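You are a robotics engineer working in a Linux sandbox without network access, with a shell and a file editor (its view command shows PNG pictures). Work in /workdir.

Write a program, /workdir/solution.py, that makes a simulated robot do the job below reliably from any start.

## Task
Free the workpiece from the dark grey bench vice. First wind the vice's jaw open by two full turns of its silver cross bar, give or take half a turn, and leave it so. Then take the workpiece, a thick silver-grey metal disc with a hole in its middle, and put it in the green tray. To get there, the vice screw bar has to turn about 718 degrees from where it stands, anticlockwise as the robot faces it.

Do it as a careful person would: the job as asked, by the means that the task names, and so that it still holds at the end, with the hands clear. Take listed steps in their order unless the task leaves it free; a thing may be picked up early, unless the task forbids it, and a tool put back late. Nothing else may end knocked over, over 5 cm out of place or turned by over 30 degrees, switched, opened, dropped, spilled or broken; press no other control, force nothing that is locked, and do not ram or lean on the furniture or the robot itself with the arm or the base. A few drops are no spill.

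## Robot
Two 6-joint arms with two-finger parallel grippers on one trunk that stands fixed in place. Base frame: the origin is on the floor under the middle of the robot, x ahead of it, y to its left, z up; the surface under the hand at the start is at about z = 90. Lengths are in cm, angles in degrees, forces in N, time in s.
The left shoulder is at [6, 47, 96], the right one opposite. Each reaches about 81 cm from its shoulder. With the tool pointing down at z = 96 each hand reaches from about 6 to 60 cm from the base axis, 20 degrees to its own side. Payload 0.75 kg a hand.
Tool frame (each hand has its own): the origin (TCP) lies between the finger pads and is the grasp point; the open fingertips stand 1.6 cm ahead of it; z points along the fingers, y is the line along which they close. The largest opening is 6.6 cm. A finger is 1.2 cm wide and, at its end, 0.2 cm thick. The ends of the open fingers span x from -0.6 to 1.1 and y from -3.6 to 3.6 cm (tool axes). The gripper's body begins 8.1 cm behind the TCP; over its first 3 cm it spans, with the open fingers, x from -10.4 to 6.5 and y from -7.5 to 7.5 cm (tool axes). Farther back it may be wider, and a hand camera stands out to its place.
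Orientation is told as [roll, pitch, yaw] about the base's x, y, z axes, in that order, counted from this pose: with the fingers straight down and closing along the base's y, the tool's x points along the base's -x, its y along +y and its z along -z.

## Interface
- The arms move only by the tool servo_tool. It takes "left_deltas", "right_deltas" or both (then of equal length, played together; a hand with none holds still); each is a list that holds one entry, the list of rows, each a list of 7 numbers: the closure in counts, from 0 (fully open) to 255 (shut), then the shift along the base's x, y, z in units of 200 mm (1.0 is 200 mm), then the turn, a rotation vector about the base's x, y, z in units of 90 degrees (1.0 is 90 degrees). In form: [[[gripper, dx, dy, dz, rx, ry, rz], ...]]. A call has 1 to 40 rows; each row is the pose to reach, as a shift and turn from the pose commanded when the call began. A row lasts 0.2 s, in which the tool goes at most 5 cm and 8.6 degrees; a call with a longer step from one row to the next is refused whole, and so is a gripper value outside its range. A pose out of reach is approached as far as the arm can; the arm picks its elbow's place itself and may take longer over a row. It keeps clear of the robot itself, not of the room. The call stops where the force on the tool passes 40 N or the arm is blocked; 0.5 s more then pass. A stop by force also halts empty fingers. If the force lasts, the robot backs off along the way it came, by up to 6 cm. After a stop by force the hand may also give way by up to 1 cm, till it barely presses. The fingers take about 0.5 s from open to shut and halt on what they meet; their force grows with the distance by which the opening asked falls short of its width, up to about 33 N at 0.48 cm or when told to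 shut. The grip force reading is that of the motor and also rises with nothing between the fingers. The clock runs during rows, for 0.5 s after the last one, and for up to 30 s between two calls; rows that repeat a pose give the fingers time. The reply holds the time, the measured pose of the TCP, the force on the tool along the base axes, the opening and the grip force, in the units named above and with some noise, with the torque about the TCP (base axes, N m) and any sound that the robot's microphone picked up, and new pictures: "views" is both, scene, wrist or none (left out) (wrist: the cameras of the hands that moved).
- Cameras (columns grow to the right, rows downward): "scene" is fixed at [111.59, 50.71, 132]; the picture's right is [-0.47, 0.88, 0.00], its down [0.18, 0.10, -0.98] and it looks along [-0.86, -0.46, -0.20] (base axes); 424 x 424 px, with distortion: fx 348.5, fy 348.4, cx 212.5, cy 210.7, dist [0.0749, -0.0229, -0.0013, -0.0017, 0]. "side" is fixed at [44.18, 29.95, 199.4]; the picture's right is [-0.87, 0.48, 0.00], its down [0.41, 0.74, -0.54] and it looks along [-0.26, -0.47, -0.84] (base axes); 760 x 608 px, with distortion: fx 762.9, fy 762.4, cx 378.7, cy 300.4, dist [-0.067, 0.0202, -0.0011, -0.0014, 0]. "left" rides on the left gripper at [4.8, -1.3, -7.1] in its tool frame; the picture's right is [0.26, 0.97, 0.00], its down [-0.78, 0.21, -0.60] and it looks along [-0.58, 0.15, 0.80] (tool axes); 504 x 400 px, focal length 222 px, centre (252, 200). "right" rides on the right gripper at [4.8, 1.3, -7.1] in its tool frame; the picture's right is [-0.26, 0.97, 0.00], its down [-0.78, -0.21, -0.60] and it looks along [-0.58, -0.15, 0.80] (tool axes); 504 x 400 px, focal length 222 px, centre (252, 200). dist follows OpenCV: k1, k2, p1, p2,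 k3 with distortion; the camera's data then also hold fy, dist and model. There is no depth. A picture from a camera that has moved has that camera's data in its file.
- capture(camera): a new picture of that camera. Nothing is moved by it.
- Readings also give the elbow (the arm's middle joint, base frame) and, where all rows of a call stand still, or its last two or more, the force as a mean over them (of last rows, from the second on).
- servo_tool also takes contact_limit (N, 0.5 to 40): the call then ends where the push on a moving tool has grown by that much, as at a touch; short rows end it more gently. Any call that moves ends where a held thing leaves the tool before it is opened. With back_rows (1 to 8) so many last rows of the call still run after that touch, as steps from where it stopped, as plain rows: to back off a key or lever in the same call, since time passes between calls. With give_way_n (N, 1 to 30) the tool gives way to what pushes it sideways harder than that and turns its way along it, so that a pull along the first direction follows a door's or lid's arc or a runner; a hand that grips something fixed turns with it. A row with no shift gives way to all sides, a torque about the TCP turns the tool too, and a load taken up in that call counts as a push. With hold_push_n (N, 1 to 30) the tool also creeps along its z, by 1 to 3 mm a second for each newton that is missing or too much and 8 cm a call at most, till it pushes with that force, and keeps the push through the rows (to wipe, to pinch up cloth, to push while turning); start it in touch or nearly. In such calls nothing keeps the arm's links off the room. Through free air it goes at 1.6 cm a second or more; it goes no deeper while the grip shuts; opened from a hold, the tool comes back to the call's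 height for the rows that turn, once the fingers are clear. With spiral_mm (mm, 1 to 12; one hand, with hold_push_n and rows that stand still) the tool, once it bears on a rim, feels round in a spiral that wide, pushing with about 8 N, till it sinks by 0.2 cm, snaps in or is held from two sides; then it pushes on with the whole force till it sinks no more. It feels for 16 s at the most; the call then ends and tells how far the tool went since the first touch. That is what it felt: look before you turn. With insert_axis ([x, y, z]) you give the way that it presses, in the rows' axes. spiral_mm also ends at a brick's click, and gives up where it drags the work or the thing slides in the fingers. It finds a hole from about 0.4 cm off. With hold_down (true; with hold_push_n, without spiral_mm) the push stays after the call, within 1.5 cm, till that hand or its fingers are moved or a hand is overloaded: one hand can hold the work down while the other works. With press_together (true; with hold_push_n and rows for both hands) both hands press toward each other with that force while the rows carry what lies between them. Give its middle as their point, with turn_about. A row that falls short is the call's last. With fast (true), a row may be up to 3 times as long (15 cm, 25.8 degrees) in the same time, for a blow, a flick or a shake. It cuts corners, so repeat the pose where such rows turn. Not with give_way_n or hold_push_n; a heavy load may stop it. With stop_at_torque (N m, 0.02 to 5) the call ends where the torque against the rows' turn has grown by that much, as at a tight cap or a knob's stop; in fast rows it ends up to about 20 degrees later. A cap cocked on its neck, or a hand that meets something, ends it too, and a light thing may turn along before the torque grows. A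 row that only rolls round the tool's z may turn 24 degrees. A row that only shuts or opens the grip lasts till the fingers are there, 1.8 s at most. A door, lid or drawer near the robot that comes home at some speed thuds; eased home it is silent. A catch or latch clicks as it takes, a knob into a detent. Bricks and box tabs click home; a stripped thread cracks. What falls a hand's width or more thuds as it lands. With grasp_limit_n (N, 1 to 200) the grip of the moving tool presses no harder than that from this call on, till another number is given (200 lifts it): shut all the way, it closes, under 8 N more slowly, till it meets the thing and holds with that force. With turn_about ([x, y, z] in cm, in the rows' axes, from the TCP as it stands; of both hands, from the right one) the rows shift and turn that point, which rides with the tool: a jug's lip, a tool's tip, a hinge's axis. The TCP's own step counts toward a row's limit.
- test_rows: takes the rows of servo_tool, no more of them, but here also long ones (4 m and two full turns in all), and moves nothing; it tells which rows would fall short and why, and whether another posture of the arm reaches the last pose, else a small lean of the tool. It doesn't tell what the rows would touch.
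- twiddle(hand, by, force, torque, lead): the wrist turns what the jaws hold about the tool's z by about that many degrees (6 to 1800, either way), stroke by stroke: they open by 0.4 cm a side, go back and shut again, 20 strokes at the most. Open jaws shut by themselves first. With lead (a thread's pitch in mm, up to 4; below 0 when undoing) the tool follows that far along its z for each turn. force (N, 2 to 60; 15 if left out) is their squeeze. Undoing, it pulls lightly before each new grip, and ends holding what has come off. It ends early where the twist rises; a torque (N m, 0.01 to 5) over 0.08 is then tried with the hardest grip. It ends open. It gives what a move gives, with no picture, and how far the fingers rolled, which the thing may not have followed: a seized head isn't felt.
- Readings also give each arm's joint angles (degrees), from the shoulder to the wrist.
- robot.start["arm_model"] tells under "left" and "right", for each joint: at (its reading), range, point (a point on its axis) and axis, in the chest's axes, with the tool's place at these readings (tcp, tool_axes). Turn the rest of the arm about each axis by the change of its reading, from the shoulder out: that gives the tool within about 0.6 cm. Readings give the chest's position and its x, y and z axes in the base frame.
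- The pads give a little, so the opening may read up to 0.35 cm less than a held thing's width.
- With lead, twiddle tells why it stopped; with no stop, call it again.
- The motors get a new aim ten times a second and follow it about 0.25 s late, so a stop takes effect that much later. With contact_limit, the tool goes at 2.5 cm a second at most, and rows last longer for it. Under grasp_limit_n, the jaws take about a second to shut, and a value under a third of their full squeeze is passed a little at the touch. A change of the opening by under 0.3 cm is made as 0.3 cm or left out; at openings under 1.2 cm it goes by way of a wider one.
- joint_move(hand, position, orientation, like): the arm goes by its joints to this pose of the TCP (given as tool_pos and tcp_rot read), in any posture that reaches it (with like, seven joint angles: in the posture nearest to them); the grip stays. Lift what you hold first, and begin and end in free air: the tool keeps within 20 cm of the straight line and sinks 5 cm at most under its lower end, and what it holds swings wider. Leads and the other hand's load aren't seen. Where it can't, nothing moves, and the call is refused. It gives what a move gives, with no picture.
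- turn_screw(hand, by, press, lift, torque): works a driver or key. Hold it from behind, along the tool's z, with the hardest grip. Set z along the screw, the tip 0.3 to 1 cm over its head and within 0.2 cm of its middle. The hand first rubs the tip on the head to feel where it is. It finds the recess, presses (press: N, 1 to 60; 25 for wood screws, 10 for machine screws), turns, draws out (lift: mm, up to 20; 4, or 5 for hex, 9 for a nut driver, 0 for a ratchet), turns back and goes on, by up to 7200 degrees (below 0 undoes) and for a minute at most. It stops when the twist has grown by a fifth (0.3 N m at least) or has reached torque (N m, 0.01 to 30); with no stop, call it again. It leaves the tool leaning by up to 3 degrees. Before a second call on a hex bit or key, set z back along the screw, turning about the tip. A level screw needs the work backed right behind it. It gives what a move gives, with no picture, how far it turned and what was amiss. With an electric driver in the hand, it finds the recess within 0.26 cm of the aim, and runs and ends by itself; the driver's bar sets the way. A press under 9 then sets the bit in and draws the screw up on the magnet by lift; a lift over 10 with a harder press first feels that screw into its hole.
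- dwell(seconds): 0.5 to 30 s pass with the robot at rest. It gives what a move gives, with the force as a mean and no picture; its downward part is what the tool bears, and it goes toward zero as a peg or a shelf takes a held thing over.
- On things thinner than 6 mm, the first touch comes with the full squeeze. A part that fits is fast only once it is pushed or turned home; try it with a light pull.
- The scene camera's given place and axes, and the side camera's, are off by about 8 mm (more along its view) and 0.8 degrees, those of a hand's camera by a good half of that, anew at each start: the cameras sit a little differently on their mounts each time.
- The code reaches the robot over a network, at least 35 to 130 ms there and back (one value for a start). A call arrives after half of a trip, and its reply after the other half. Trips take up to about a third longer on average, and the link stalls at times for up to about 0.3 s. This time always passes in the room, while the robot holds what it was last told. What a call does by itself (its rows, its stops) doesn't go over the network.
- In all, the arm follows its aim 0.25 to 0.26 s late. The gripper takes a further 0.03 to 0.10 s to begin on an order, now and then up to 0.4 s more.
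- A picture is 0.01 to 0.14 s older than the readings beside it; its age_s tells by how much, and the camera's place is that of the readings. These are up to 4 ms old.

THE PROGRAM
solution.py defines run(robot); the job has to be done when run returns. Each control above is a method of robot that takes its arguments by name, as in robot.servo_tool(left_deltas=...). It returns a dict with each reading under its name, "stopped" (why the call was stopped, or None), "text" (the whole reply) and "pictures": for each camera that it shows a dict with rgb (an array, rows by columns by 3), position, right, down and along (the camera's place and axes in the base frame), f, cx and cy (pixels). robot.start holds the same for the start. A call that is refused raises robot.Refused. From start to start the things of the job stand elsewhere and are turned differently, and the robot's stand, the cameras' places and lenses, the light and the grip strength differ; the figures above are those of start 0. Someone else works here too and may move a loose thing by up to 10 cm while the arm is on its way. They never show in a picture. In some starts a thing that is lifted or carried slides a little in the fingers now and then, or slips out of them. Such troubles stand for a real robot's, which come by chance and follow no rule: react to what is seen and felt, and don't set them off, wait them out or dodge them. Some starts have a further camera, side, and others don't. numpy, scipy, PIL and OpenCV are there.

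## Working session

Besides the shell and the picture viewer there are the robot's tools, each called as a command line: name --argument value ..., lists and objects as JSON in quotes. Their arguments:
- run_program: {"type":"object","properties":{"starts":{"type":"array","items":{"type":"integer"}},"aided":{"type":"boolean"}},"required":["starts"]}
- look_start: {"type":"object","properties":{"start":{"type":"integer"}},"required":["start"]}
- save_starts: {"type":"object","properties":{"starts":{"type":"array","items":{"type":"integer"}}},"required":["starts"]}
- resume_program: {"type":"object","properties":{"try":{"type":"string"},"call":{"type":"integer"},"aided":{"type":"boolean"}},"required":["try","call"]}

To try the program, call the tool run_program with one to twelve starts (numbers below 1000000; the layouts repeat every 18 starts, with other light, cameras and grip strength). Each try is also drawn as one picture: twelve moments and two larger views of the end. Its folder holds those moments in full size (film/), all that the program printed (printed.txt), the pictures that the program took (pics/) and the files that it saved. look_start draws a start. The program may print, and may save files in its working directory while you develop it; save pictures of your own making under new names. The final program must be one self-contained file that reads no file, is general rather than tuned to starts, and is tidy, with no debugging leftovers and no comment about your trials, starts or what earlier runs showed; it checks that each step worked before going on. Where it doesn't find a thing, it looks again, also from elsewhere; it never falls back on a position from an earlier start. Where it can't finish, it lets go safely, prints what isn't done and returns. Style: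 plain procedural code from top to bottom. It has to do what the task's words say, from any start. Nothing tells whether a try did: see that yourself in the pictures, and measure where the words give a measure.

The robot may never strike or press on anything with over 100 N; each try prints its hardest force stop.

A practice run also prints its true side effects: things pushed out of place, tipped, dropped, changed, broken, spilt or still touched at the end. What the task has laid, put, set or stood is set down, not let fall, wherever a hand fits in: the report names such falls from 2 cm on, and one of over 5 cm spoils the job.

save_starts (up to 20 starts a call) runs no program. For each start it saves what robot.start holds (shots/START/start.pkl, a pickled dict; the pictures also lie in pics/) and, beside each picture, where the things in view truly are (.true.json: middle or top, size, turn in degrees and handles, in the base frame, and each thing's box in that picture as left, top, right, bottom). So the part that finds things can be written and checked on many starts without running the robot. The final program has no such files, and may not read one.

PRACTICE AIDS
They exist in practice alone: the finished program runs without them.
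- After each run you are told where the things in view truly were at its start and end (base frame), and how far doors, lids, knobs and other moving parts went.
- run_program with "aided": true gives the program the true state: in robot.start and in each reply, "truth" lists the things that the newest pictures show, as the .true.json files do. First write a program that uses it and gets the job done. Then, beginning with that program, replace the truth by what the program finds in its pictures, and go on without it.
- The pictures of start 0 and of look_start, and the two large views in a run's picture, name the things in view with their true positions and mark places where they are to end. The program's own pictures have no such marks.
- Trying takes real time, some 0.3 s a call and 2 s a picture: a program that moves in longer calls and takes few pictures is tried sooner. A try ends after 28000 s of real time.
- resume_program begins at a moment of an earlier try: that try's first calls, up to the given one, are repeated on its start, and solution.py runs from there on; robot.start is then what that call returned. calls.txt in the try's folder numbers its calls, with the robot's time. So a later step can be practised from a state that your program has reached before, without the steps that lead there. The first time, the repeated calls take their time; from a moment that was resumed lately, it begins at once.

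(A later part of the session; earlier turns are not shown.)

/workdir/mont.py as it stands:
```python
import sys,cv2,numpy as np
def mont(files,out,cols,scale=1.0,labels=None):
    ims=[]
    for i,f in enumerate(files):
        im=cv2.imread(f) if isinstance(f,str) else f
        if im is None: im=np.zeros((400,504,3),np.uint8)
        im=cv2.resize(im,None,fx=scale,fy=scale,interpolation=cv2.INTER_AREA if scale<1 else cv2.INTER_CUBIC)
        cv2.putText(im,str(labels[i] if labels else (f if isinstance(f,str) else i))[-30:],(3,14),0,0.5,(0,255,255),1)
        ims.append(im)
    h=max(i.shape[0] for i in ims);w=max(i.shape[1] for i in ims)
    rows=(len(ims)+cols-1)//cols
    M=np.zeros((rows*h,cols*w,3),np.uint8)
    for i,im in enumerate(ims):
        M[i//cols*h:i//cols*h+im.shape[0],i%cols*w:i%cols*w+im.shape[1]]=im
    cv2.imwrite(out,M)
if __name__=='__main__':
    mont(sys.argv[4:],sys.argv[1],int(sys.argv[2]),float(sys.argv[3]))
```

View /workdir/v/a.png

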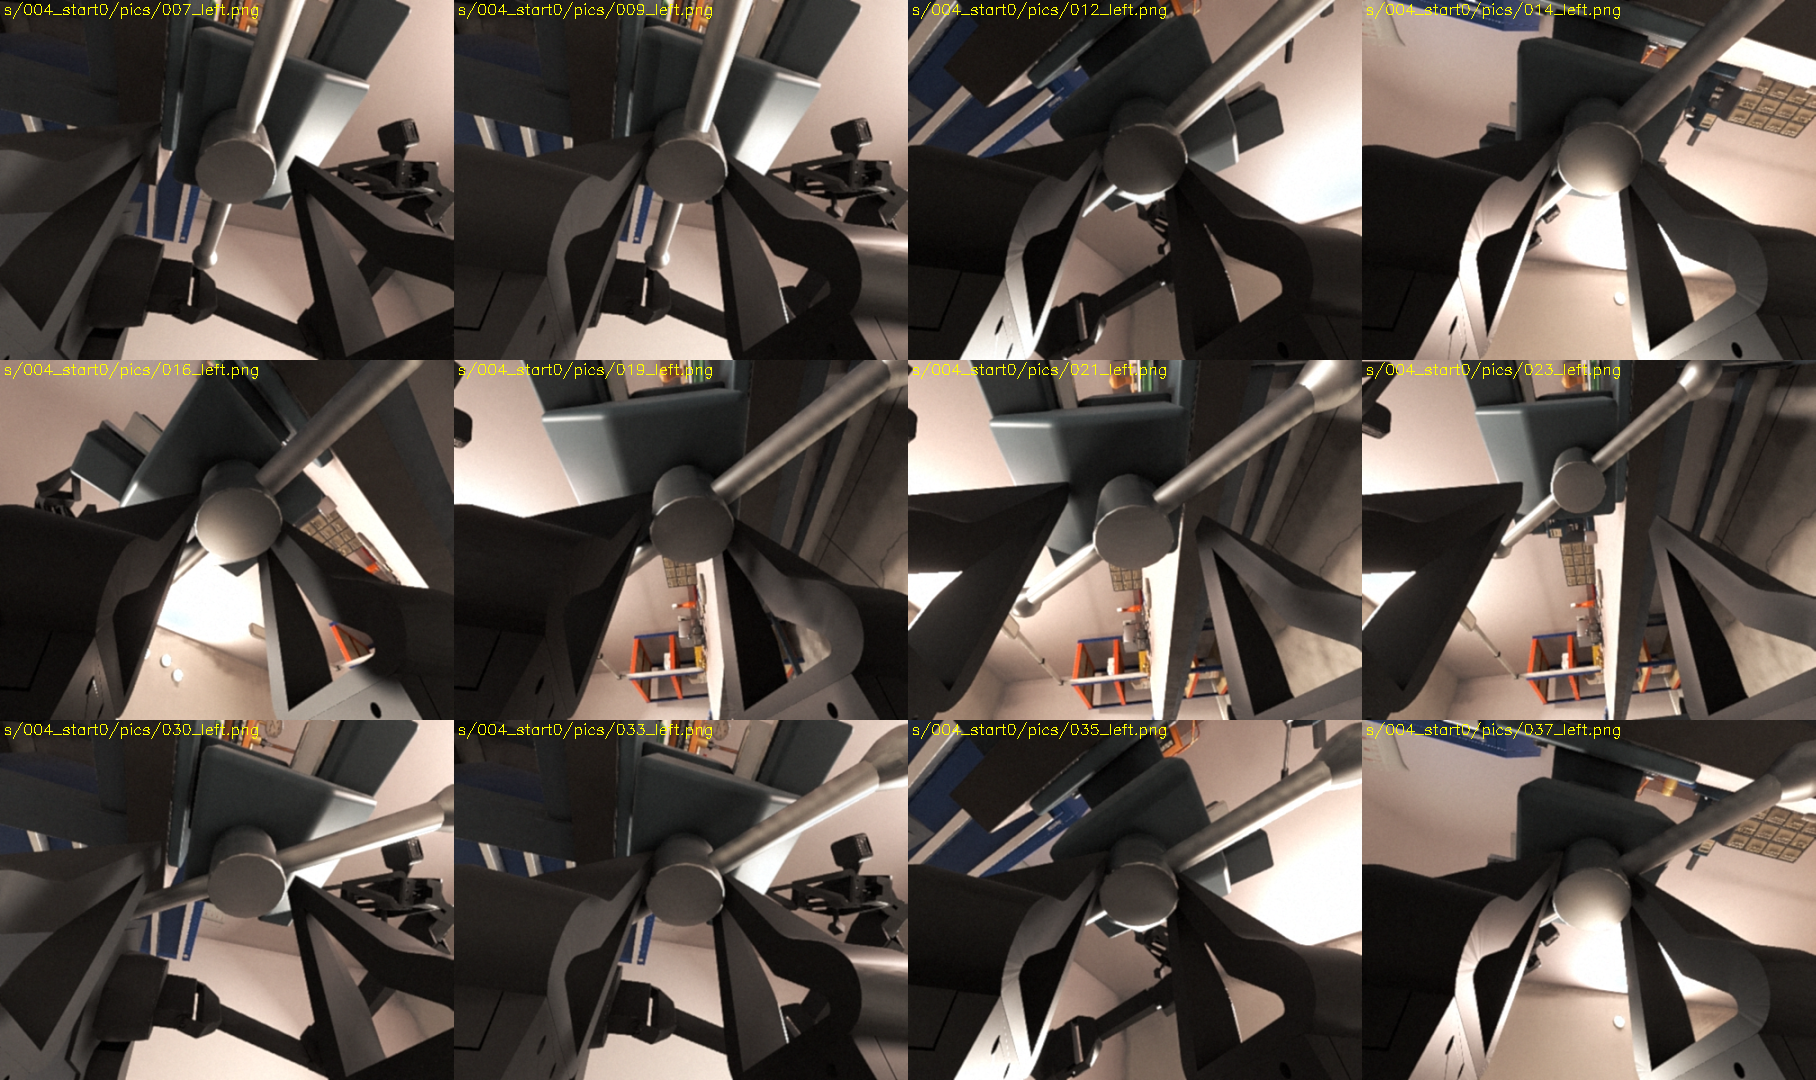

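```bash
cd /workdir; cat > lib.py <<'E'
import pickle
import numpy as np
from scipy.spatial.transform import Rotation as Ro
import warnings; warnings.filterwarnings('ignore')
np.set_printoptions(precision=2,suppress=True,linewidth=200)
DOWN=np.diag([-1.,1,-1]); UP=np.array([0,0,1.])
def rot(v): return Ro.from_rotvec(v).as_matrix()
def rotvec(R): return Ro.from_matrix(R).as_rotvec()
def pose(r,h): return np.array(r[h+'_tool_pos'],float),Ro.from_euler('xyz',r[h+'_tcp_rot'],degrees=True).as_matrix()@DOWN
def euler(R): return Ro.from_matrix(R@DOWN).as_euler('xyz',degrees=True).tolist()
LOG=[];CMD={}
def log(r,tag):
    LOG.append((tag,r,dict(CMD)))
def dump(): pickle.dump(LOG,open('log.pkl','wb'))
def show(r,h,tag=''):
    p,R=pose(r,h)
    print(tag,'t',r['t'],'p',r[h+'_tool_pos'],'lag',CMD[h][0]-p,np.degrees(rotvec(CMD[h][1]@R.T)).round(1),'F',r[h+'_contact_force'],'T',r[h+'_ft_torque'],'w',r[h+'_grip_width'],'q7',r[h+'_joint angles'][6],(r['stopped'] or '')[:90])
    log(r,tag)
def shift(robot,h,d,w,grip,step=3.,astep=7.,hold=0,**kw):
    d=np.asarray(d,float);w=np.degrees(w)
    n=max(1,int(np.ceil(max(np.linalg.norm(d)/step,np.linalg.norm(w)/astep))))
    k=int(np.ceil(n/(40-hold)));n=int(np.ceil(n/k))
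    for j in range(k):
        rows=[[grip,*(d/k*f/20),*(w/k*f/90)] for f in list(np.arange(1,n+1)/n)+[1]*hold]
        r=robot.servo_tool(**{h+'_deltas':[[list(map(float,x)) for x in rows]]},**kw)
        CMD[h]=(CMD[h][0]+d/k,rot(np.radians(w/k))@CMD[h][1])
        if r['stopped']: CMD[h]=pose(r,h); break
    return r
def aim(robot,h,p,R,grip,**kw):
    p0,R0=CMD[h]
    return shift(robot,h,np.asarray(p)-p0,rotvec(R@R0.T),grip,**kw)
def jump(robot,h,p,R,like):
    r=robot.joint_move(hand=h,position=list(map(float,p)),orientation=euler(R),like=like); CMD[h]=(np.array(p,float),R); return r
def goto(robot,r,h,p,R,grip,**kw):
    p0,R0=pose(r,h)
    return shift(robot,h,np.asarray(p)-p0,rotvec(R@R0.T),grip,**kw)
def thing(r,n): return [t for t in r['truth'] if t['name']==n][0]
E
cat > exp3.py <<'E'
def run(robot):
    r=robot.start; log(r,'start')
    for h in('left','right'): CMD[h]=pose(r,h)
    bar=thing(r,'vice screw bar'); disc=np.array(thing(r,'seal carrier')['centre'])
    hub=np.array(bar['centre']); ax=np.array(bar['axis']);ax/=np.linalg.norm(ax); lat=np.cross(UP,ax)
    Rz=lambda a: rot([0,0,np.radians(a)])
    Ry=lambda a: rot([0,np.radians(a),0])
    h='right'
    r=jump(robot,h,[20,-35,120],Rz(45)@DOWN,r['right_joint angles']); show(r,h,'jm')
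    for tag,p,R in [('survey',[20,-35,120],Rz(45)@DOWN),('survey',[20,-22,122],Rz(10)@DOWN),('v',disc+ax*8+[0,0,18],Rz(-45)@DOWN),('v',disc+ax*4+[0,0,12],Rz(-45)@DOWN),('v',disc+[0,0,5],Rz(-45)@DOWN),('v',disc+lat*8+[0,0,15],Rz(45)@DOWN),('v',disc+lat*8+[0,0,7],Rz(45)@DOWN),('v',disc-ax*10+[0,0,14],Rz(100)@DOWN),('v',disc-ax*18+[0,0,10],Rz(-45)@DOWN)]:
        r=aim(robot,h,p,R,0,views='wrist'); show(r,h,tag)
    r=aim(robot,h,[30,-45,118],DOWN,0); show(r,h,'park')
    h='left'
    z=-ax;x=-UP;R=np.c_[x,np.cross(z,x),z]
    Rr=lambda a: rot(ax*np.radians(a))@R
    def st(r,tag):
        show(r,h,tag); print('     now',[x['now'] for x in r['truth'] if 'now' in x])
    r=jump(robot,h,hub+ax*12+[0,0,14],rot(lat*np.radians(-50))@R,[90,30,0,100,55,-60,-40]); show(r,h,'jm')
    for p,Rx in [(hub+ax*12+[0,0,14],rot(lat*np.radians(-50))@R),(hub+ax*7+[0,0,10],rot(lat*np.radians(-50))@R),(hub+ax*10+[0,0,6],rot(lat*np.radians(-30))@R),(hub+ax*10,Rr(0)),(hub+ax*10,Rr(-60)),(hub+ax*5,Rr(-60))]:
        r=aim(robot,h,p,Rx,0,views='wrist'); st(r,'look')
    a0=-60
    for k in range(5):
        c=hub+ax*0.3*k
        r=aim(robot,h,c+ax*5,Rr(a0),0,views='wrist'); st(r,'front')
        r=aim(robot,h,c+ax*2.5,Rr(a0),0); show(r,h,'near')
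        r=goto(robot,r,h,c+ax*0.8,Rr(a0),0,step=1,views='wrist'); st(r,'in')
        for j in range(4):
            r=shift(robot,h,ax*0.075,ax*np.radians((125-a0)/4),0,views='wrist'); st(r,'turn')
        r=shift(robot,h,[0,0,0],-ax*np.radians(20),0); show(r,h,'ease')
        r=aim(robot,h,c+ax*5,Rr(105),0,views='wrist'); st(r,'out')
        a0=-100
        r=aim(robot,h,c+ax*5,Rr(0),0,astep=20)
    print(robot.test_rows(left_deltas=[[[0,0,0,0,*(ax*a/90)] for a in range(20,215,10)]])['text'])
    dump()
E
cat lib.py exp3.py > solution.py
```

```text
(no output)
```

run_program --starts '[0,4]' --aided true

```text
start 0: the program ran to its end; ended at 126 s after 69 calls; force stops 0; side effects: none; picture: runs/005_start0/film.png
truly, at the start (base frame, cm): vice screw bar middle [22.6, -18.4, 95.8], turned to 2701.7 degrees (shut 0.0, open 4680.0); seal carrier middle [29.1, -25.5, 99.3], turned -135.0 degrees; green weighing tray middle [42.4, -39.6, 90.8], turned -135.0 degrees; vice jaw middle [28.2, -23.9, 97.3], slid to 4.5 (shut 0.0, open 8.0); ink pad middle [51.2, -54.8, 90.8], turned -135.0 degrees; job card middle [65.1, -48.1, 90.0], turned -131.0 degrees
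truly, at the end (base frame, cm): vice screw bar middle [21.6, -17.3, 95.8], turned to 3566.9 degrees (shut 0.0, open 4680.0); seal carrier middle [28.1, -24.5, 99.2], turned -135.0 degrees; green weighing tray middle [42.4, -39.6, 90.8], turned -135.0 degrees; vice jaw middle [27.2, -22.9, 97.3], slid to 5.94 (shut 0.0, open 8.0); ink pad middle [51.2, -54.8, 90.8], turned -135.0 degrees; job card middle [65.1, -48.1, 90.0], turned -131.0 degrees
truly, parts that move: vice screw bar turns from 0 (shut) to 4680 (open) degrees: 2701.7 at the start, 2701.7 to 3566.9 on the way, 3566.9 at the end; vice jaw slides from 0 (shut) to 80 (open) mm: 45 at the start, 45 to 59.4 on the way, 59.4 at the end
3, 95.72] lag [-0.02 -0.21  0.93] [-1.1 -0.3 -0.1] F [-1.5, 17.5, 3.7] T [-0.22, -0.14, 0.24] w 6.59 q7 -144.9 
     now [3206.9, 5.34]
turn t 95.5 p [21.54, -17.25, 95.79] lag [-0.13 -0.14  0.86] [-2.7  1.6  0.1] F [-1.6, 19.5, 5.1] T [0.29, -0.49, -0.02] w 6.59 q7 -91.6 
     now [3216.9, 5.36]
turn t 97.9 p [21.75, -17.19, 96.35] lag [-0.39 -0.15  0.3 ] [-1.8  2.3 -0.5] F [-2.8, 6.0, 6.8] T [0.66, -0.21, 0.08] w 6.59 q7 -36.1 
     now [3273.6, 5.46]
turn t 100.3 p [22.38, -16.94, 96.05] lag [-1.08 -0.34  0.6 ] [-1.9  1.5 -1.4] F [1.8, -2.0, 4.2] T [0.21, -0.48, 0.14] w 6.59 q7 20.3 
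     now [3332.1, 5.55]
turn t 102.9 p [22.05, -16.95, 95.6] lag [-0.8  -0.28  1.05] [-2.4  1.4 -1. ] F [-0.1, 4.1, 3.4] T [0.26, -0.41, 0.17] w 6.59 q7 77.3 
     now [3387.5, 5.65]
ease t 104.1 p [21.44, -17.2, 95.47] lag [-0.19 -0.03  1.18] [-0.7 -0.6 -0. ] F [0.1, -4.0, 1.8] T [-0.2, -0.17, 0.23] w 6.59 q7 59.9 
out t 105.1 p [18.79, -14.32, 93.31] lag [-0.36  0.09  2.49] [-2.6 -0.5  0.2] F [-0.4, -14.9, -7.7] T [0.2, 0.1, -0.3] w 6.59 q7 63.3 
     now [3387.6, 5.65]
front t 110.4 p [18.45, -13.92, 93.17] lag [-0.23 -0.1   2.63] [-2.3 -0.3 -0.3] F [1.2, -12.0, -6.2] T [0.14, 0.09, -0.29] w 6.59 q7 -141.0 
     now [3387.6, 5.65]
near t 111.2 p [19.89, -15.45, 94.89] lag [ 0.09 -0.33  0.91] [-0.8 -0.3 -0.3] F [-1.2, 17.2, 4.7] T [-0.2, -0.07, 0.27] w 6.59 q7 -142.9 
in t 112.4 p [21.18, -17.07, 95.84] lag [ 0.1  -0.25  0.87] [-1.  -0.3 -0.2] F [-1.8, 17.3, 5.5] T [-0.21, -0.08, 0.31] w 6.59 q7 -144.9 
     now [3387.6, 5.65]
turn t 114.9 p [21.33, -17.15, 95.74] lag [-0.1  -0.12  0.97] [-2.8  1.7  0.2] F [-0.7, 11.8, 5.3] T [0.49, -0.22, -0.15] w 6.59 q7 -91.7 
     now [3396.4, 5.66]
turn t 117.3 p [21.51, -17.01, 96.38] lag [-0.34 -0.2   0.33] [-1.8  2.2 -0.8] F [-3.6, 10.6, 7.6] T [0.73, -0.09, 0.34] w 6.59 q7 -36.7 
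     now [3453.6, 5.76]
turn t 119.7 p [22.02, -16.84, 95.84] lag [-0.9  -0.32  0.87] [-2.5  1.7 -1.1] F [-0.7, 12.9, 4.0] T [0.09, -0.8, -0.09] w 6.59 q7 19.3 
     now [3513.5, 5.86]
turn t 122.1 p [21.64, -16.95, 95.44] lag [-0.57 -0.16  1.27] [-2.9  1.9 -0.7] F [-1.6, 6.7, 3.3] T [0.07, -0.9, 0.26] w 6.57 q7 76.2 
     now [3566.8, 5.94]
ease t 123.4 p [21.31, -17.04, 95.27] lag [-0.24 -0.07  1.44] [-1.4 -0.3 -0.2] F [0.9, 14.3, 2.7] T [0.06, 0.07, -0.18] w 6.59 q7 58.5 
out t 124.3 p [18.68, -14.11, 93.34] lag [-0.46  0.09  2.46] [-2.6 -0.3  0.1] F [0.4, -14.7, -5.9] T [0.19, 0.18, -0.2] w 6.59 q7 63.6 
     now [3566.9, 5.94]
every row is in reach

start 4: the program ran to its end; ended at 130 s after 69 calls; force stops 2, the hardest at 56 N; side effects: none; picture: runs/005_start4/film.png
truly, at the start (base frame, cm): vice screw bar middle [29.7, -11.3, 95.8], turned to 2701.7 degrees (shut 0.0, open 4680.0); seal carrier middle [36.2, -18.5, 99.3], turned -135.0 degrees; green weighing tray middle [49.5, -32.5, 90.8], turned -135.0 degrees; vice jaw middle [35.3, -16.9, 97.3], slid to 4.5 (shut 0.0, open 8.0); ink pad middle [58.3, -47.7, 90.8], turned -135.0 degrees
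truly, at the end (base frame, cm): vice screw bar middle [28.9, -10.5, 95.8], turned to 3391.0 degrees (shut 0.0, open 4680.0); seal carrier middle [35.4, -17.7, 99.2], turned -135.0 degrees; green weighing tray middle [49.5, -32.5, 90.8], turned -135.0 degrees; vice jaw middle [34.4, -16.0, 97.3], slid to 5.65 (shut 0.0, open 8.0); ink pad middle [58.3, -47.7, 90.8], turned -135.0 degrees
truly, parts that move: vice screw bar turns from 0 (shut) to 4680 (open) degrees: 2701.7 at the start, 2701.7 to 3391 on the way, 3391 at the end; vice jaw slides from 0 (shut) to 80 (open) mm: 45 at the start, 45 to 56.5 on the way, 56.5 at the end
.0, 5.05]
turn t 98.4 p [28.29, -10.77, 96.65] lag [ 0.33  0.42 -1.21] [-1.   3.5  0.7] F [-1.7, -2.0, 4.7] T [0.12, -0.62, 0.36] w 6.6 q7 -77.6 
     now [3035.2, 5.06]
turn t 100.8 p [28.45, -10.58, 97.57] lag [ 0.12  0.28 -2.13] [-0.5  3.4 -1. ] F [-4.1, -1.0, 9.3] T [0.6, -0.36, 0.32] w 6.6 q7 -22.2 
     now [3092.3, 5.15]
turn t 103.3 p [29.2, -10.03, 97.28] lag [-0.69 -0.21 -1.84] [-1.1  1.1 -2.3] F [0.2, 6.0, 9.3] T [0.06, -0.64, 0.05] w 6.6 q7 35.1 
     now [3151.1, 5.25]
turn t 105.7 p [28.51, -10.4, 97.16] lag [-0.05  0.21 -1.72] [-3.1  2.7 -0.1] F [-2.7, 1.9, 7.7] T [0.4, -0.9, 0.01] w 6.6 q7 90.6 
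     now [3214.2, 5.36]
ease t 106.9 p [28.86, -10.06, 96.79] lag [-0.4  -0.13 -1.35] [ 0.1 -1.5 -1.4] F [-3.2, 11.6, 6.7] T [-0.29, -0.11, -0.03] w 6.6 q7 74.8 
out t 108.1 p [25.74, -7.24, 94.67] lag [-0.21  0.11  1.13] [-3.2 -1.7 -0.6] F [3.7, -13.9, -7.4] T [0.22, 0.16, -0.25] w 6.6 q7 74.4 
     now [3214.4, 5.36]
front t 113.8 p [25.48, -7.19, 95.24] lag [-0.16  0.27  0.56] [-1.2  0.1  1. ] F [0.5, -7.8, -6.3] T [-0.22, -0.19, 0.2] w 6.6 q7 -127.7 
     now [3214.4, 5.36]
near t 114.7 p [26.9, -8.69, 96.42] lag [ 0.18  0.01 -0.62] [-0.4  0.2  1.2] F [-3.7, 13.0, 3.6] T [-0.2, -0.09, 0.24] w 6.6 q7 -128.7 
in t 115.7 p [28.18, -9.98, 95.72] lag [ 0.29  0.1  -0.54] [-0.4  0.1  1.3] F [-3.6, 15.5, 3.5] T [-0.2, -0.27, 0.08] w 6.6 q7 -129.6 
     now [3214.4, 5.36]
turn t 118.1 p [27.84, -10.41, 96.62] lag [ 0.58  0.58 -1.44] [-0.7  3.6  1.3] F [-2.1, -2.8, 8.7] T [0.52, -0.13, 0.01] w 6.6 q7 -76.3 
     now [3214.8, 5.36]
turn t 120.6 p [28.08, -10.27, 97.61] lag [ 0.28  0.5  -2.43] [ 0.3  3.4 -0.6] F [-3.8, -1.2, 12.2] T [0.82, -0.15, 0.03] w 6.6 q7 -20.6 
     now [3272.0, 5.45]
turn t 123.0 p [28.85, -9.73, 97.24] lag [-0.54  0.01 -2.06] [-0.8  1.3 -1.7] F [-1.7, 2.2, 9.6] T [0.23, -0.35, 0.26] w 6.6 q7 36.5 
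     now [3330.5, 5.55]
turn t 125.4 p [28.58, -9.84, 97.14] lag [-0.32  0.17 -1.96] [-2.7  2.4 -0.5] F [-0.9, 4.0, 10.3] T [0.42, -0.81, 0.06] w 6.6 q7 92.0 
     now [3390.9, 5.65]
ease t 126.7 p [28.78, -9.56, 96.58] lag [-0.52 -0.11 -1.4 ] [ 0.6 -2.1 -1.6] F [-4.6, 10.8, 7.6] T [-0.27, 0.21, 0.18] w 6.6 q7 76.7 
out t 127.7 p [25.76, -7.16, 94.7] lag [-0.44  0.24  1.1 ] [-3.2 -1.7 -0.6] F [2.5, -13.7, -7.6] T [0.15, 0.19, -0.24] w 6.6 q7 74.6 
     now [3391.0, 5.65]
left hand would fall short: row 20 (row 20: joint 6 at its end (1 is at the shoulder); short by 0.2 cm and 5.0 degrees; another posture of the arm reaches the last pose)
```

```bash
cd /workdir; cut -c1-230 runs/005_start4/printed.txt | sed 's/ w 6.[0-9]*//; s/ T \[[^]]*\]//' | sed -n 11,58p; python3 mont.py v/a.png 5 0.8 $(ls runs/005_start4/pics/*_right.png | sed -n 2,10p) $(ls runs/005_start4/pics/*_left.png | sed -n 2,17p)
```

```text
park t 23.1 p [30.77, -44.99, 117.48] lag [-0.77 -0.01  0.52] [ 0.1 -0.9 -0. ] F [12.2, 2.1, 10.1] q7 4.6 
jm t 27.5 p [21.32, -2.61, 108.96] lag [-0.11 -0.2   0.84] [-1.  -0.1 -0.3] F [-1.3, 16.3, -7.8] q7 -136.4 
look t 28.3 p [21.31, -2.62, 108.97] lag [-0.1  -0.19  0.83] [-1.  -0.1 -0.3] F [-1.4, 15.8, -7.6] q7 -136.4 
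     now [2701.7, 4.5]
look t 29.6 p [24.53, -6.05, 104.94] lag [ 0.22 -0.3   0.86] [-1.5 -0.3 -0.2] F [-4.7, 17.7, -4.6] q7 -138.6 
     now [2701.7, 4.5]
look t 30.8 p [22.8, -4.48, 99.56] lag [-0.17  0.25  2.24] [-2.2 -1.  -0.9] F [1.6, -16.7, -2.0] q7 -90.3 
     now [2701.7, 4.5]
look t 32.5 p [22.57, -4.24, 95.32] lag [0.06 0.01 0.48] [-0.5 -0.6 -0. ] F [0.4, -4.1, 5.2] q7 -26.2 
     now [2701.7, 4.5]
look t 34.9 p [22.59, -4.19, 95.22] lag [ 0.04 -0.04  0.58] [-0.6 -0.4 -0. ] F [0.2, -2.1, 2.5] q7 -86.1 
     now [2701.7, 4.5]
look t 35.9 p [25.93, -7.38, 94.99] lag [ 0.23 -0.38  0.81] [-1.  -0.4 -0.2] F [-2.9, 13.4, 3.9] q7 -88.1 
     now [2701.7, 4.5]
front t 36.8 p [25.98, -7.46, 94.97] lag [ 0.18 -0.3   0.83] [-1.  -0.4 -0.2] F [-3.6, 14.4, 4.0] q7 -88.1 
     now [2701.7, 4.5]
near t 37.9 p [26.87, -8.63, 95.11] lag [0. 0. 0.] [0. 0. 0.] F [-4.3, 7.8, 0.4] q7 -88.5 stopped in row 1 (left hand): the force on the tool passed its limit at 55 N (the readings
in t 39.0 p [26.85, -8.65, 95.12] lag [0. 0. 0.] [0. 0. 0.] F [-5.2, 4.9, -0.4] q7 -88.5 stopped in row 3 (left hand): the force on the tool passed its limit at 56 N (the readings
     now [2701.7, 4.5]
turn t 41.2 p [26.86, -8.68, 95.02] lag [-0.06  0.08  0.1 ] [-0.8  0.6 -0.8] F [1.4, -6.6, -2.3] q7 -42.8 
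     now [2701.7, 4.5]
turn t 43.3 p [26.81, -8.59, 94.88] lag [-0.07  0.05  0.24] [-1.4 -0.3 -1.4] F [1.6, -4.8, -1.8] q7 3.9 
     now [2701.7, 4.5]
turn t 45.3 p [26.71, -8.58, 94.7] lag [-0.02  0.09  0.42] [-2.7 -0.9 -1. ] F [1.1, -7.7, -2.8] q7 49.9 
     now [2701.7, 4.5]
turn t 47.4 p [26.71, -8.51, 94.84] lag [-0.07  0.07  0.28] [-2.8 -1.3 -0.3] F [1.0, -4.6, -1.8] q7 96.4 
     now [2701.7, 4.5]
ease t 48.6 p [26.69, -8.42, 94.67] lag [-0.05 -0.02  0.45] [-2.4 -1.6 -0.7] F [0.9, -6.4, -4.9] q7 77.2 
out t 49.4 p [26.4, -7.78, 94.65] lag [-0.24  0.02  1.15] [-2.7 -1.7 -0.6] F [2.7, -13.4, -8.9] q7 74.8 
     now [2701.7, 4.5]
front t 54.9 p [25.96, -7.7, 95.03] lag [-0.01  0.15  0.77] [-1.4 -0.1  0.9] F [0.1, -9.8, -6.6] q7 -128.1 
     now [2701.7, 4.5]
near t 55.8 p [27.66, -9.05, 96.38] lag [ 0.06 -0.27 -0.58] [-0.4 -0.1  0.7] F [-4.5, 12.9, 4.3] q7 -129.2 
in t 57.0 p [28.9, -10.67, 95.65] lag [ 0.08 -0.12 -0.43] [-0.2  0.1  1.1] F [-4.3, 14.4, 4.8] q7 -129.5 
     now [2701.7, 4.5]
turn t 59.4 p [29.11, -10.65, 95.61] lag [-0.18 -0.09 -0.39] [-0.8  1.4  0.1] F [-3.3, 10.4, 4.5] q7 -75.6 
     now [2701.7, 4.5]
turn t 61.9 p [29.06, -10.8, 97.4] lag [-0.18  0.11 -2.18] [-0.3  3.4 -1.4] F [-2.5, 12.4, 10.5] q7 -22.4 
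     now [2732.6, 4.55]
turn t 64.3 p [29.13, -10.68, 96.57] lag [-0.31  0.05 -1.35] [-2.3  1.9 -1.4] F [0.6, 4.2, 8.2] q7 33.6 
     now [2796.0, 4.66]
turn t 66.7 p [28.59, -10.82, 96.13] lag [ 0.18  0.24 -0.91] [-3.   1.1  0.1] F [-0.3, 0.1, 4.3] q7 91.5 
     now [2844.6, 4.74]
ease t 67.9 p [29.04, -10.42, 95.73] lag [-0.27 -0.16 -0.51] [-0.5 -2.6 -1.3] F [-5.0, 14.2, 3.6] q7 74.7 
out t 69.0 p [26.23, -7.81, 94.78] lag [-0.28  0.26  1.02] [-3.2 -1.7 -0.4] F [3.4, -15.6, -7.5] q7 74.1 
     now [2844.7, 4.74]
front t 74.5 p [25.76, -7.54, 95.23] lag [-0.02  0.2   0.57] [-0.8  0.1  1. ] F [1.4, -11.1, -5.7] q7 -127.4 
     now [2844.7, 4.74]
```

View /workdir/v/a.png

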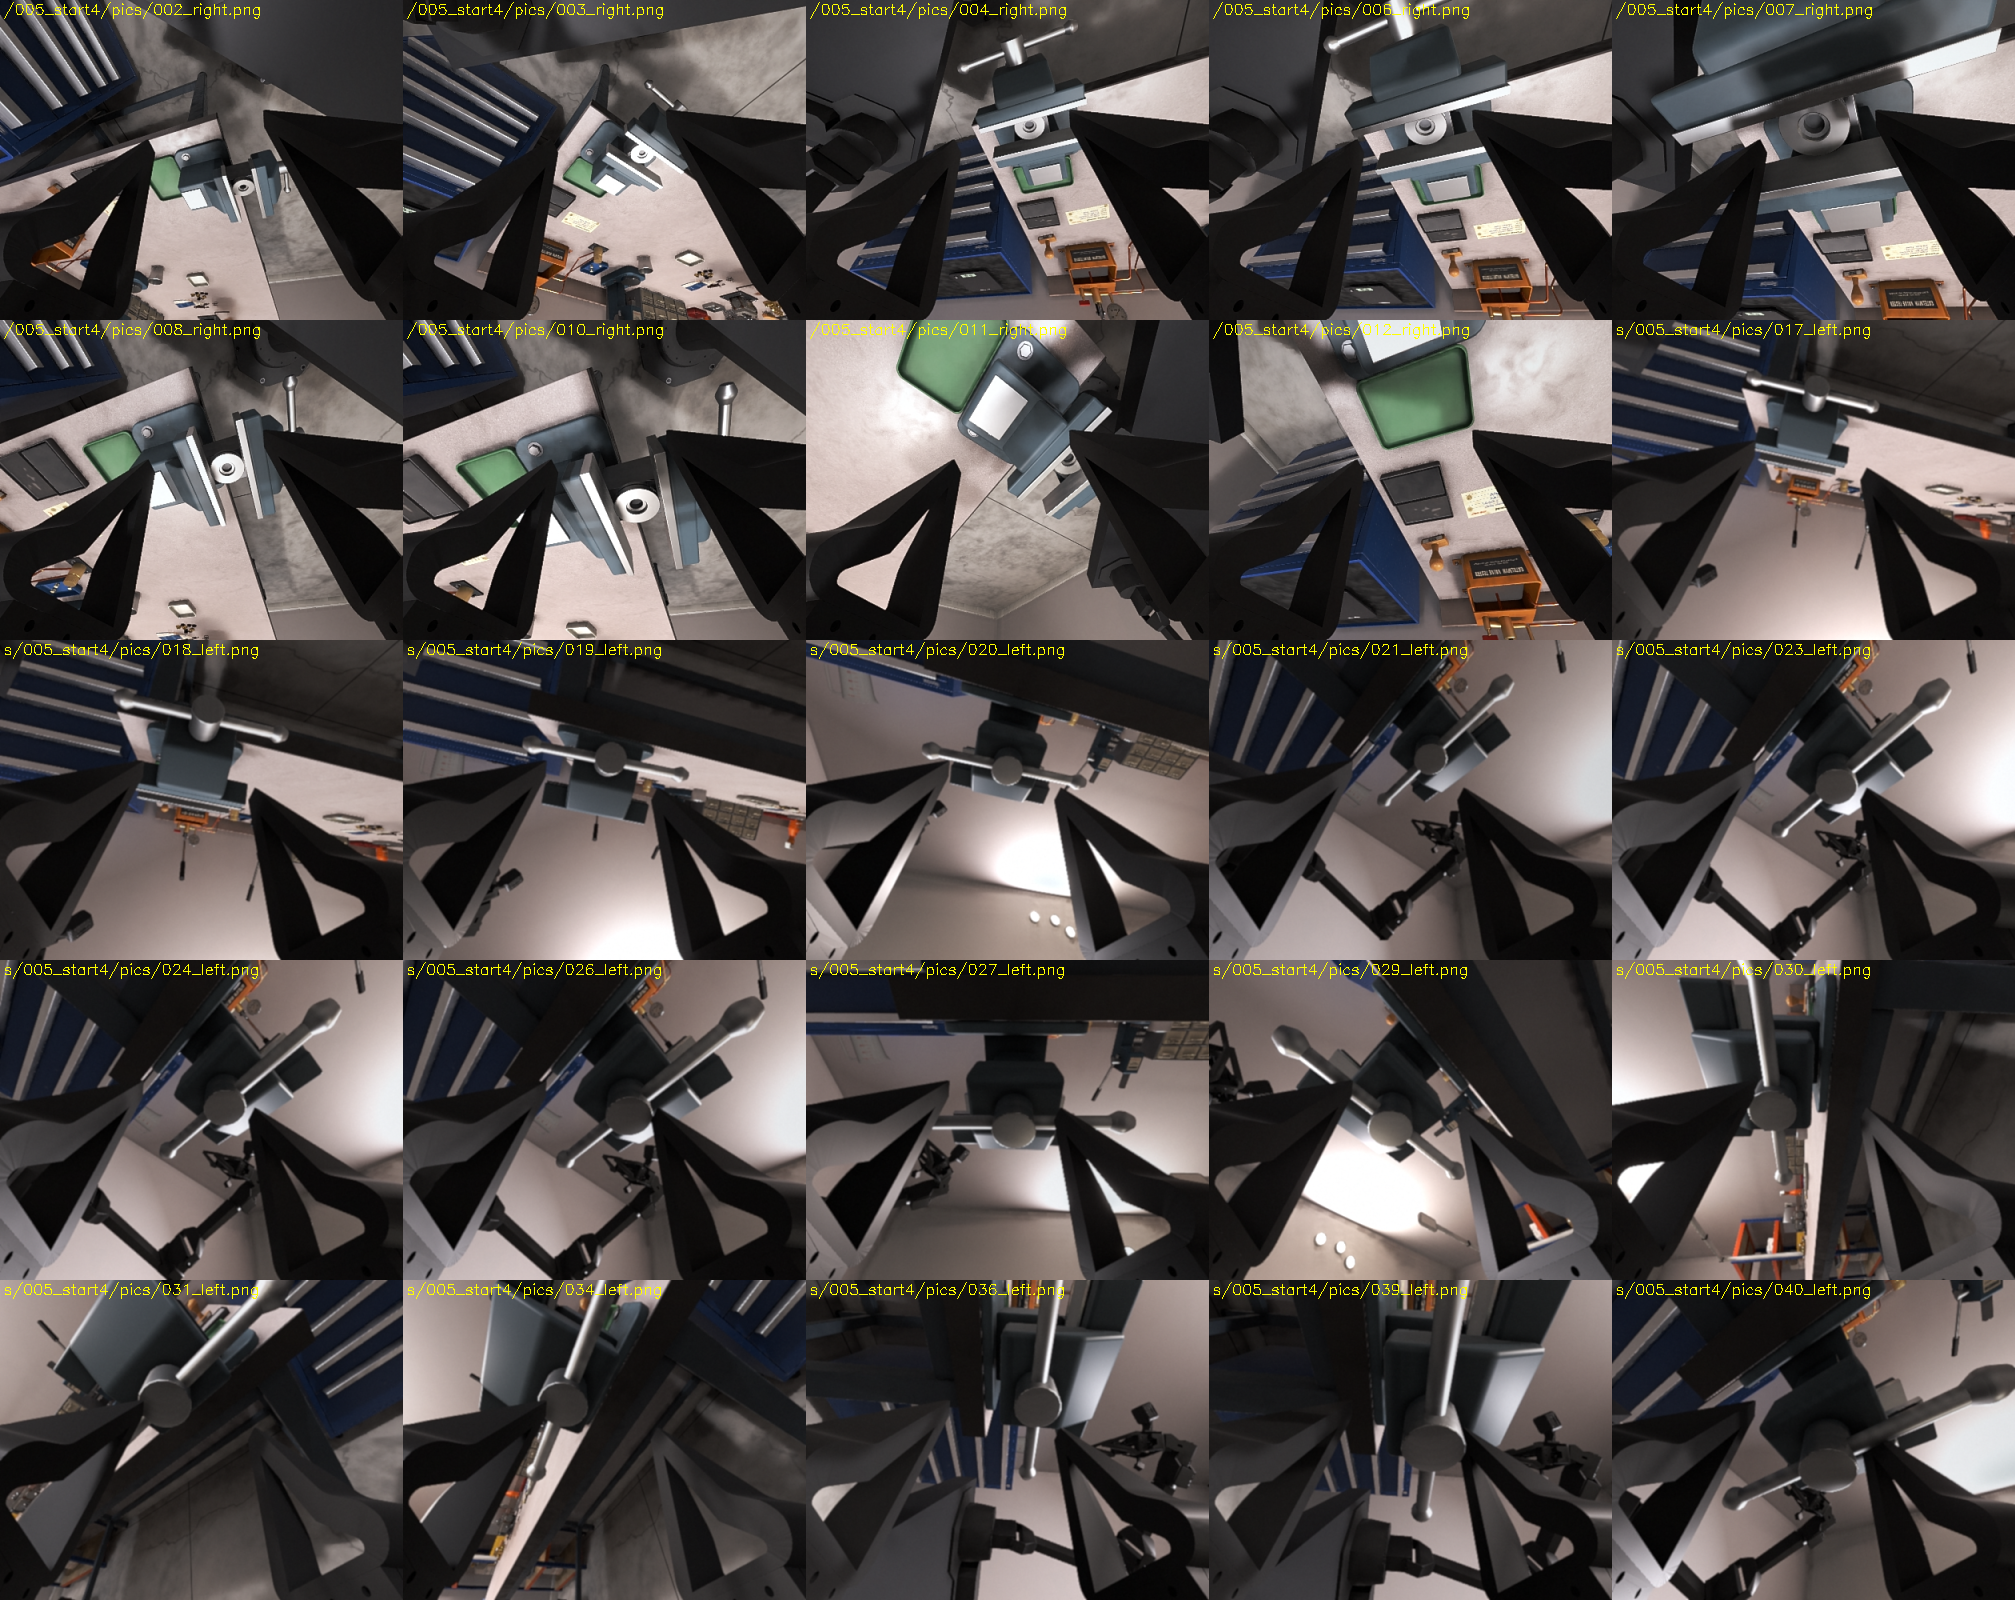

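```bash
cd /workdir; cat > rect.py <<'E'
import cv2,json,pickle,numpy as np
from mont import mont
AX=np.array([-1,1,0])/2**.5;UP=np.array([0,0,1.]);LAT=np.cross(UP,AX)
def vframe(things):
    b=[x for x in things if x['name']=='vice screw bar'][0]
    c=(np.array(b['handles'][0])+np.array(b['pivot'])+np.array(b['centre']))/3   # mean u=-29.46 at start 0
    gap=b['now']/600
    o=c-AX*(6.9+gap);o[2]=90
    return o,np.c_[AX,LAT,UP]
def proj(p,X):
    d=(X-p['position'])@np.c_[p['right'],p['down'],p['along']]
    x=d[...,:2]/d[...,2:]
    if 'dist' in p:
        k=p['dist'];r2=(x**2).sum(-1,keepdims=True);x=x*(1+k[0]*r2+k[1]*r2**2)
    return x*p['f']+[p['cx'],p['cy']]
def rect(p,o,a,b,ra,rb,s=30):
    A,B=np.meshgrid(np.arange(ra[0],ra[1],1/s),np.arange(rb[1],rb[0],-1/s))
    uv=proj(p,o+A[...,None]*a+B[...,None]*b).astype(np.float32)
    im=cv2.remap(p['rgb'][...,::-1].copy(),uv[...,0]-.5,uv[...,1]-.5,cv2.INTER_CUBIC)
    im=(255*(im/255.)**.7).astype(np.uint8)
    for i in range(int(ra[0]),int(ra[1])):
        for j in range(int(rb[0]),int(rb[1])+1):
            q=(int((i-ra[0])*s),int((rb[1]-j)*s));cv2.circle(im,q,2 if i%5==0 and j%5==0 else 1,(0,0,255) if i%5==0 or j%5==0 else (0,255,255),-1)
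            if i%5==0 and j%5==0: cv2.putText(im,f'{i},{j}',q,0,.4,(0,255,0))
    return im
if __name__=='__main__':
    ims=[]
    for s,w in[(14,12),(14,5.8)]:
        d=pickle.load(open(f'shots/{s}/start.pkl','rb'));o,R=vframe(json.load(open(f'shots/{s}/pics/000_side.true.json'))['things'])
        ims.append(rect(d['pictures']['side'],o+UP*w,AX,LAT,(-15,16),(-10,10)))
    for s,v in[(1,0),(0,0)]:
        d=pickle.load(open(f'shots/{s}/start.pkl','rb'));o,R=vframe(json.load(open(f'shots/{s}/pics/000_side.true.json'))['things'])
        ims.append(rect(d['pictures']['scene'],o+LAT*v,AX,UP,(-15,16),(-4,16)))
    mont(ims,'v/a.png',2)
E
python3 rect.py
```

```text
(no output)
```

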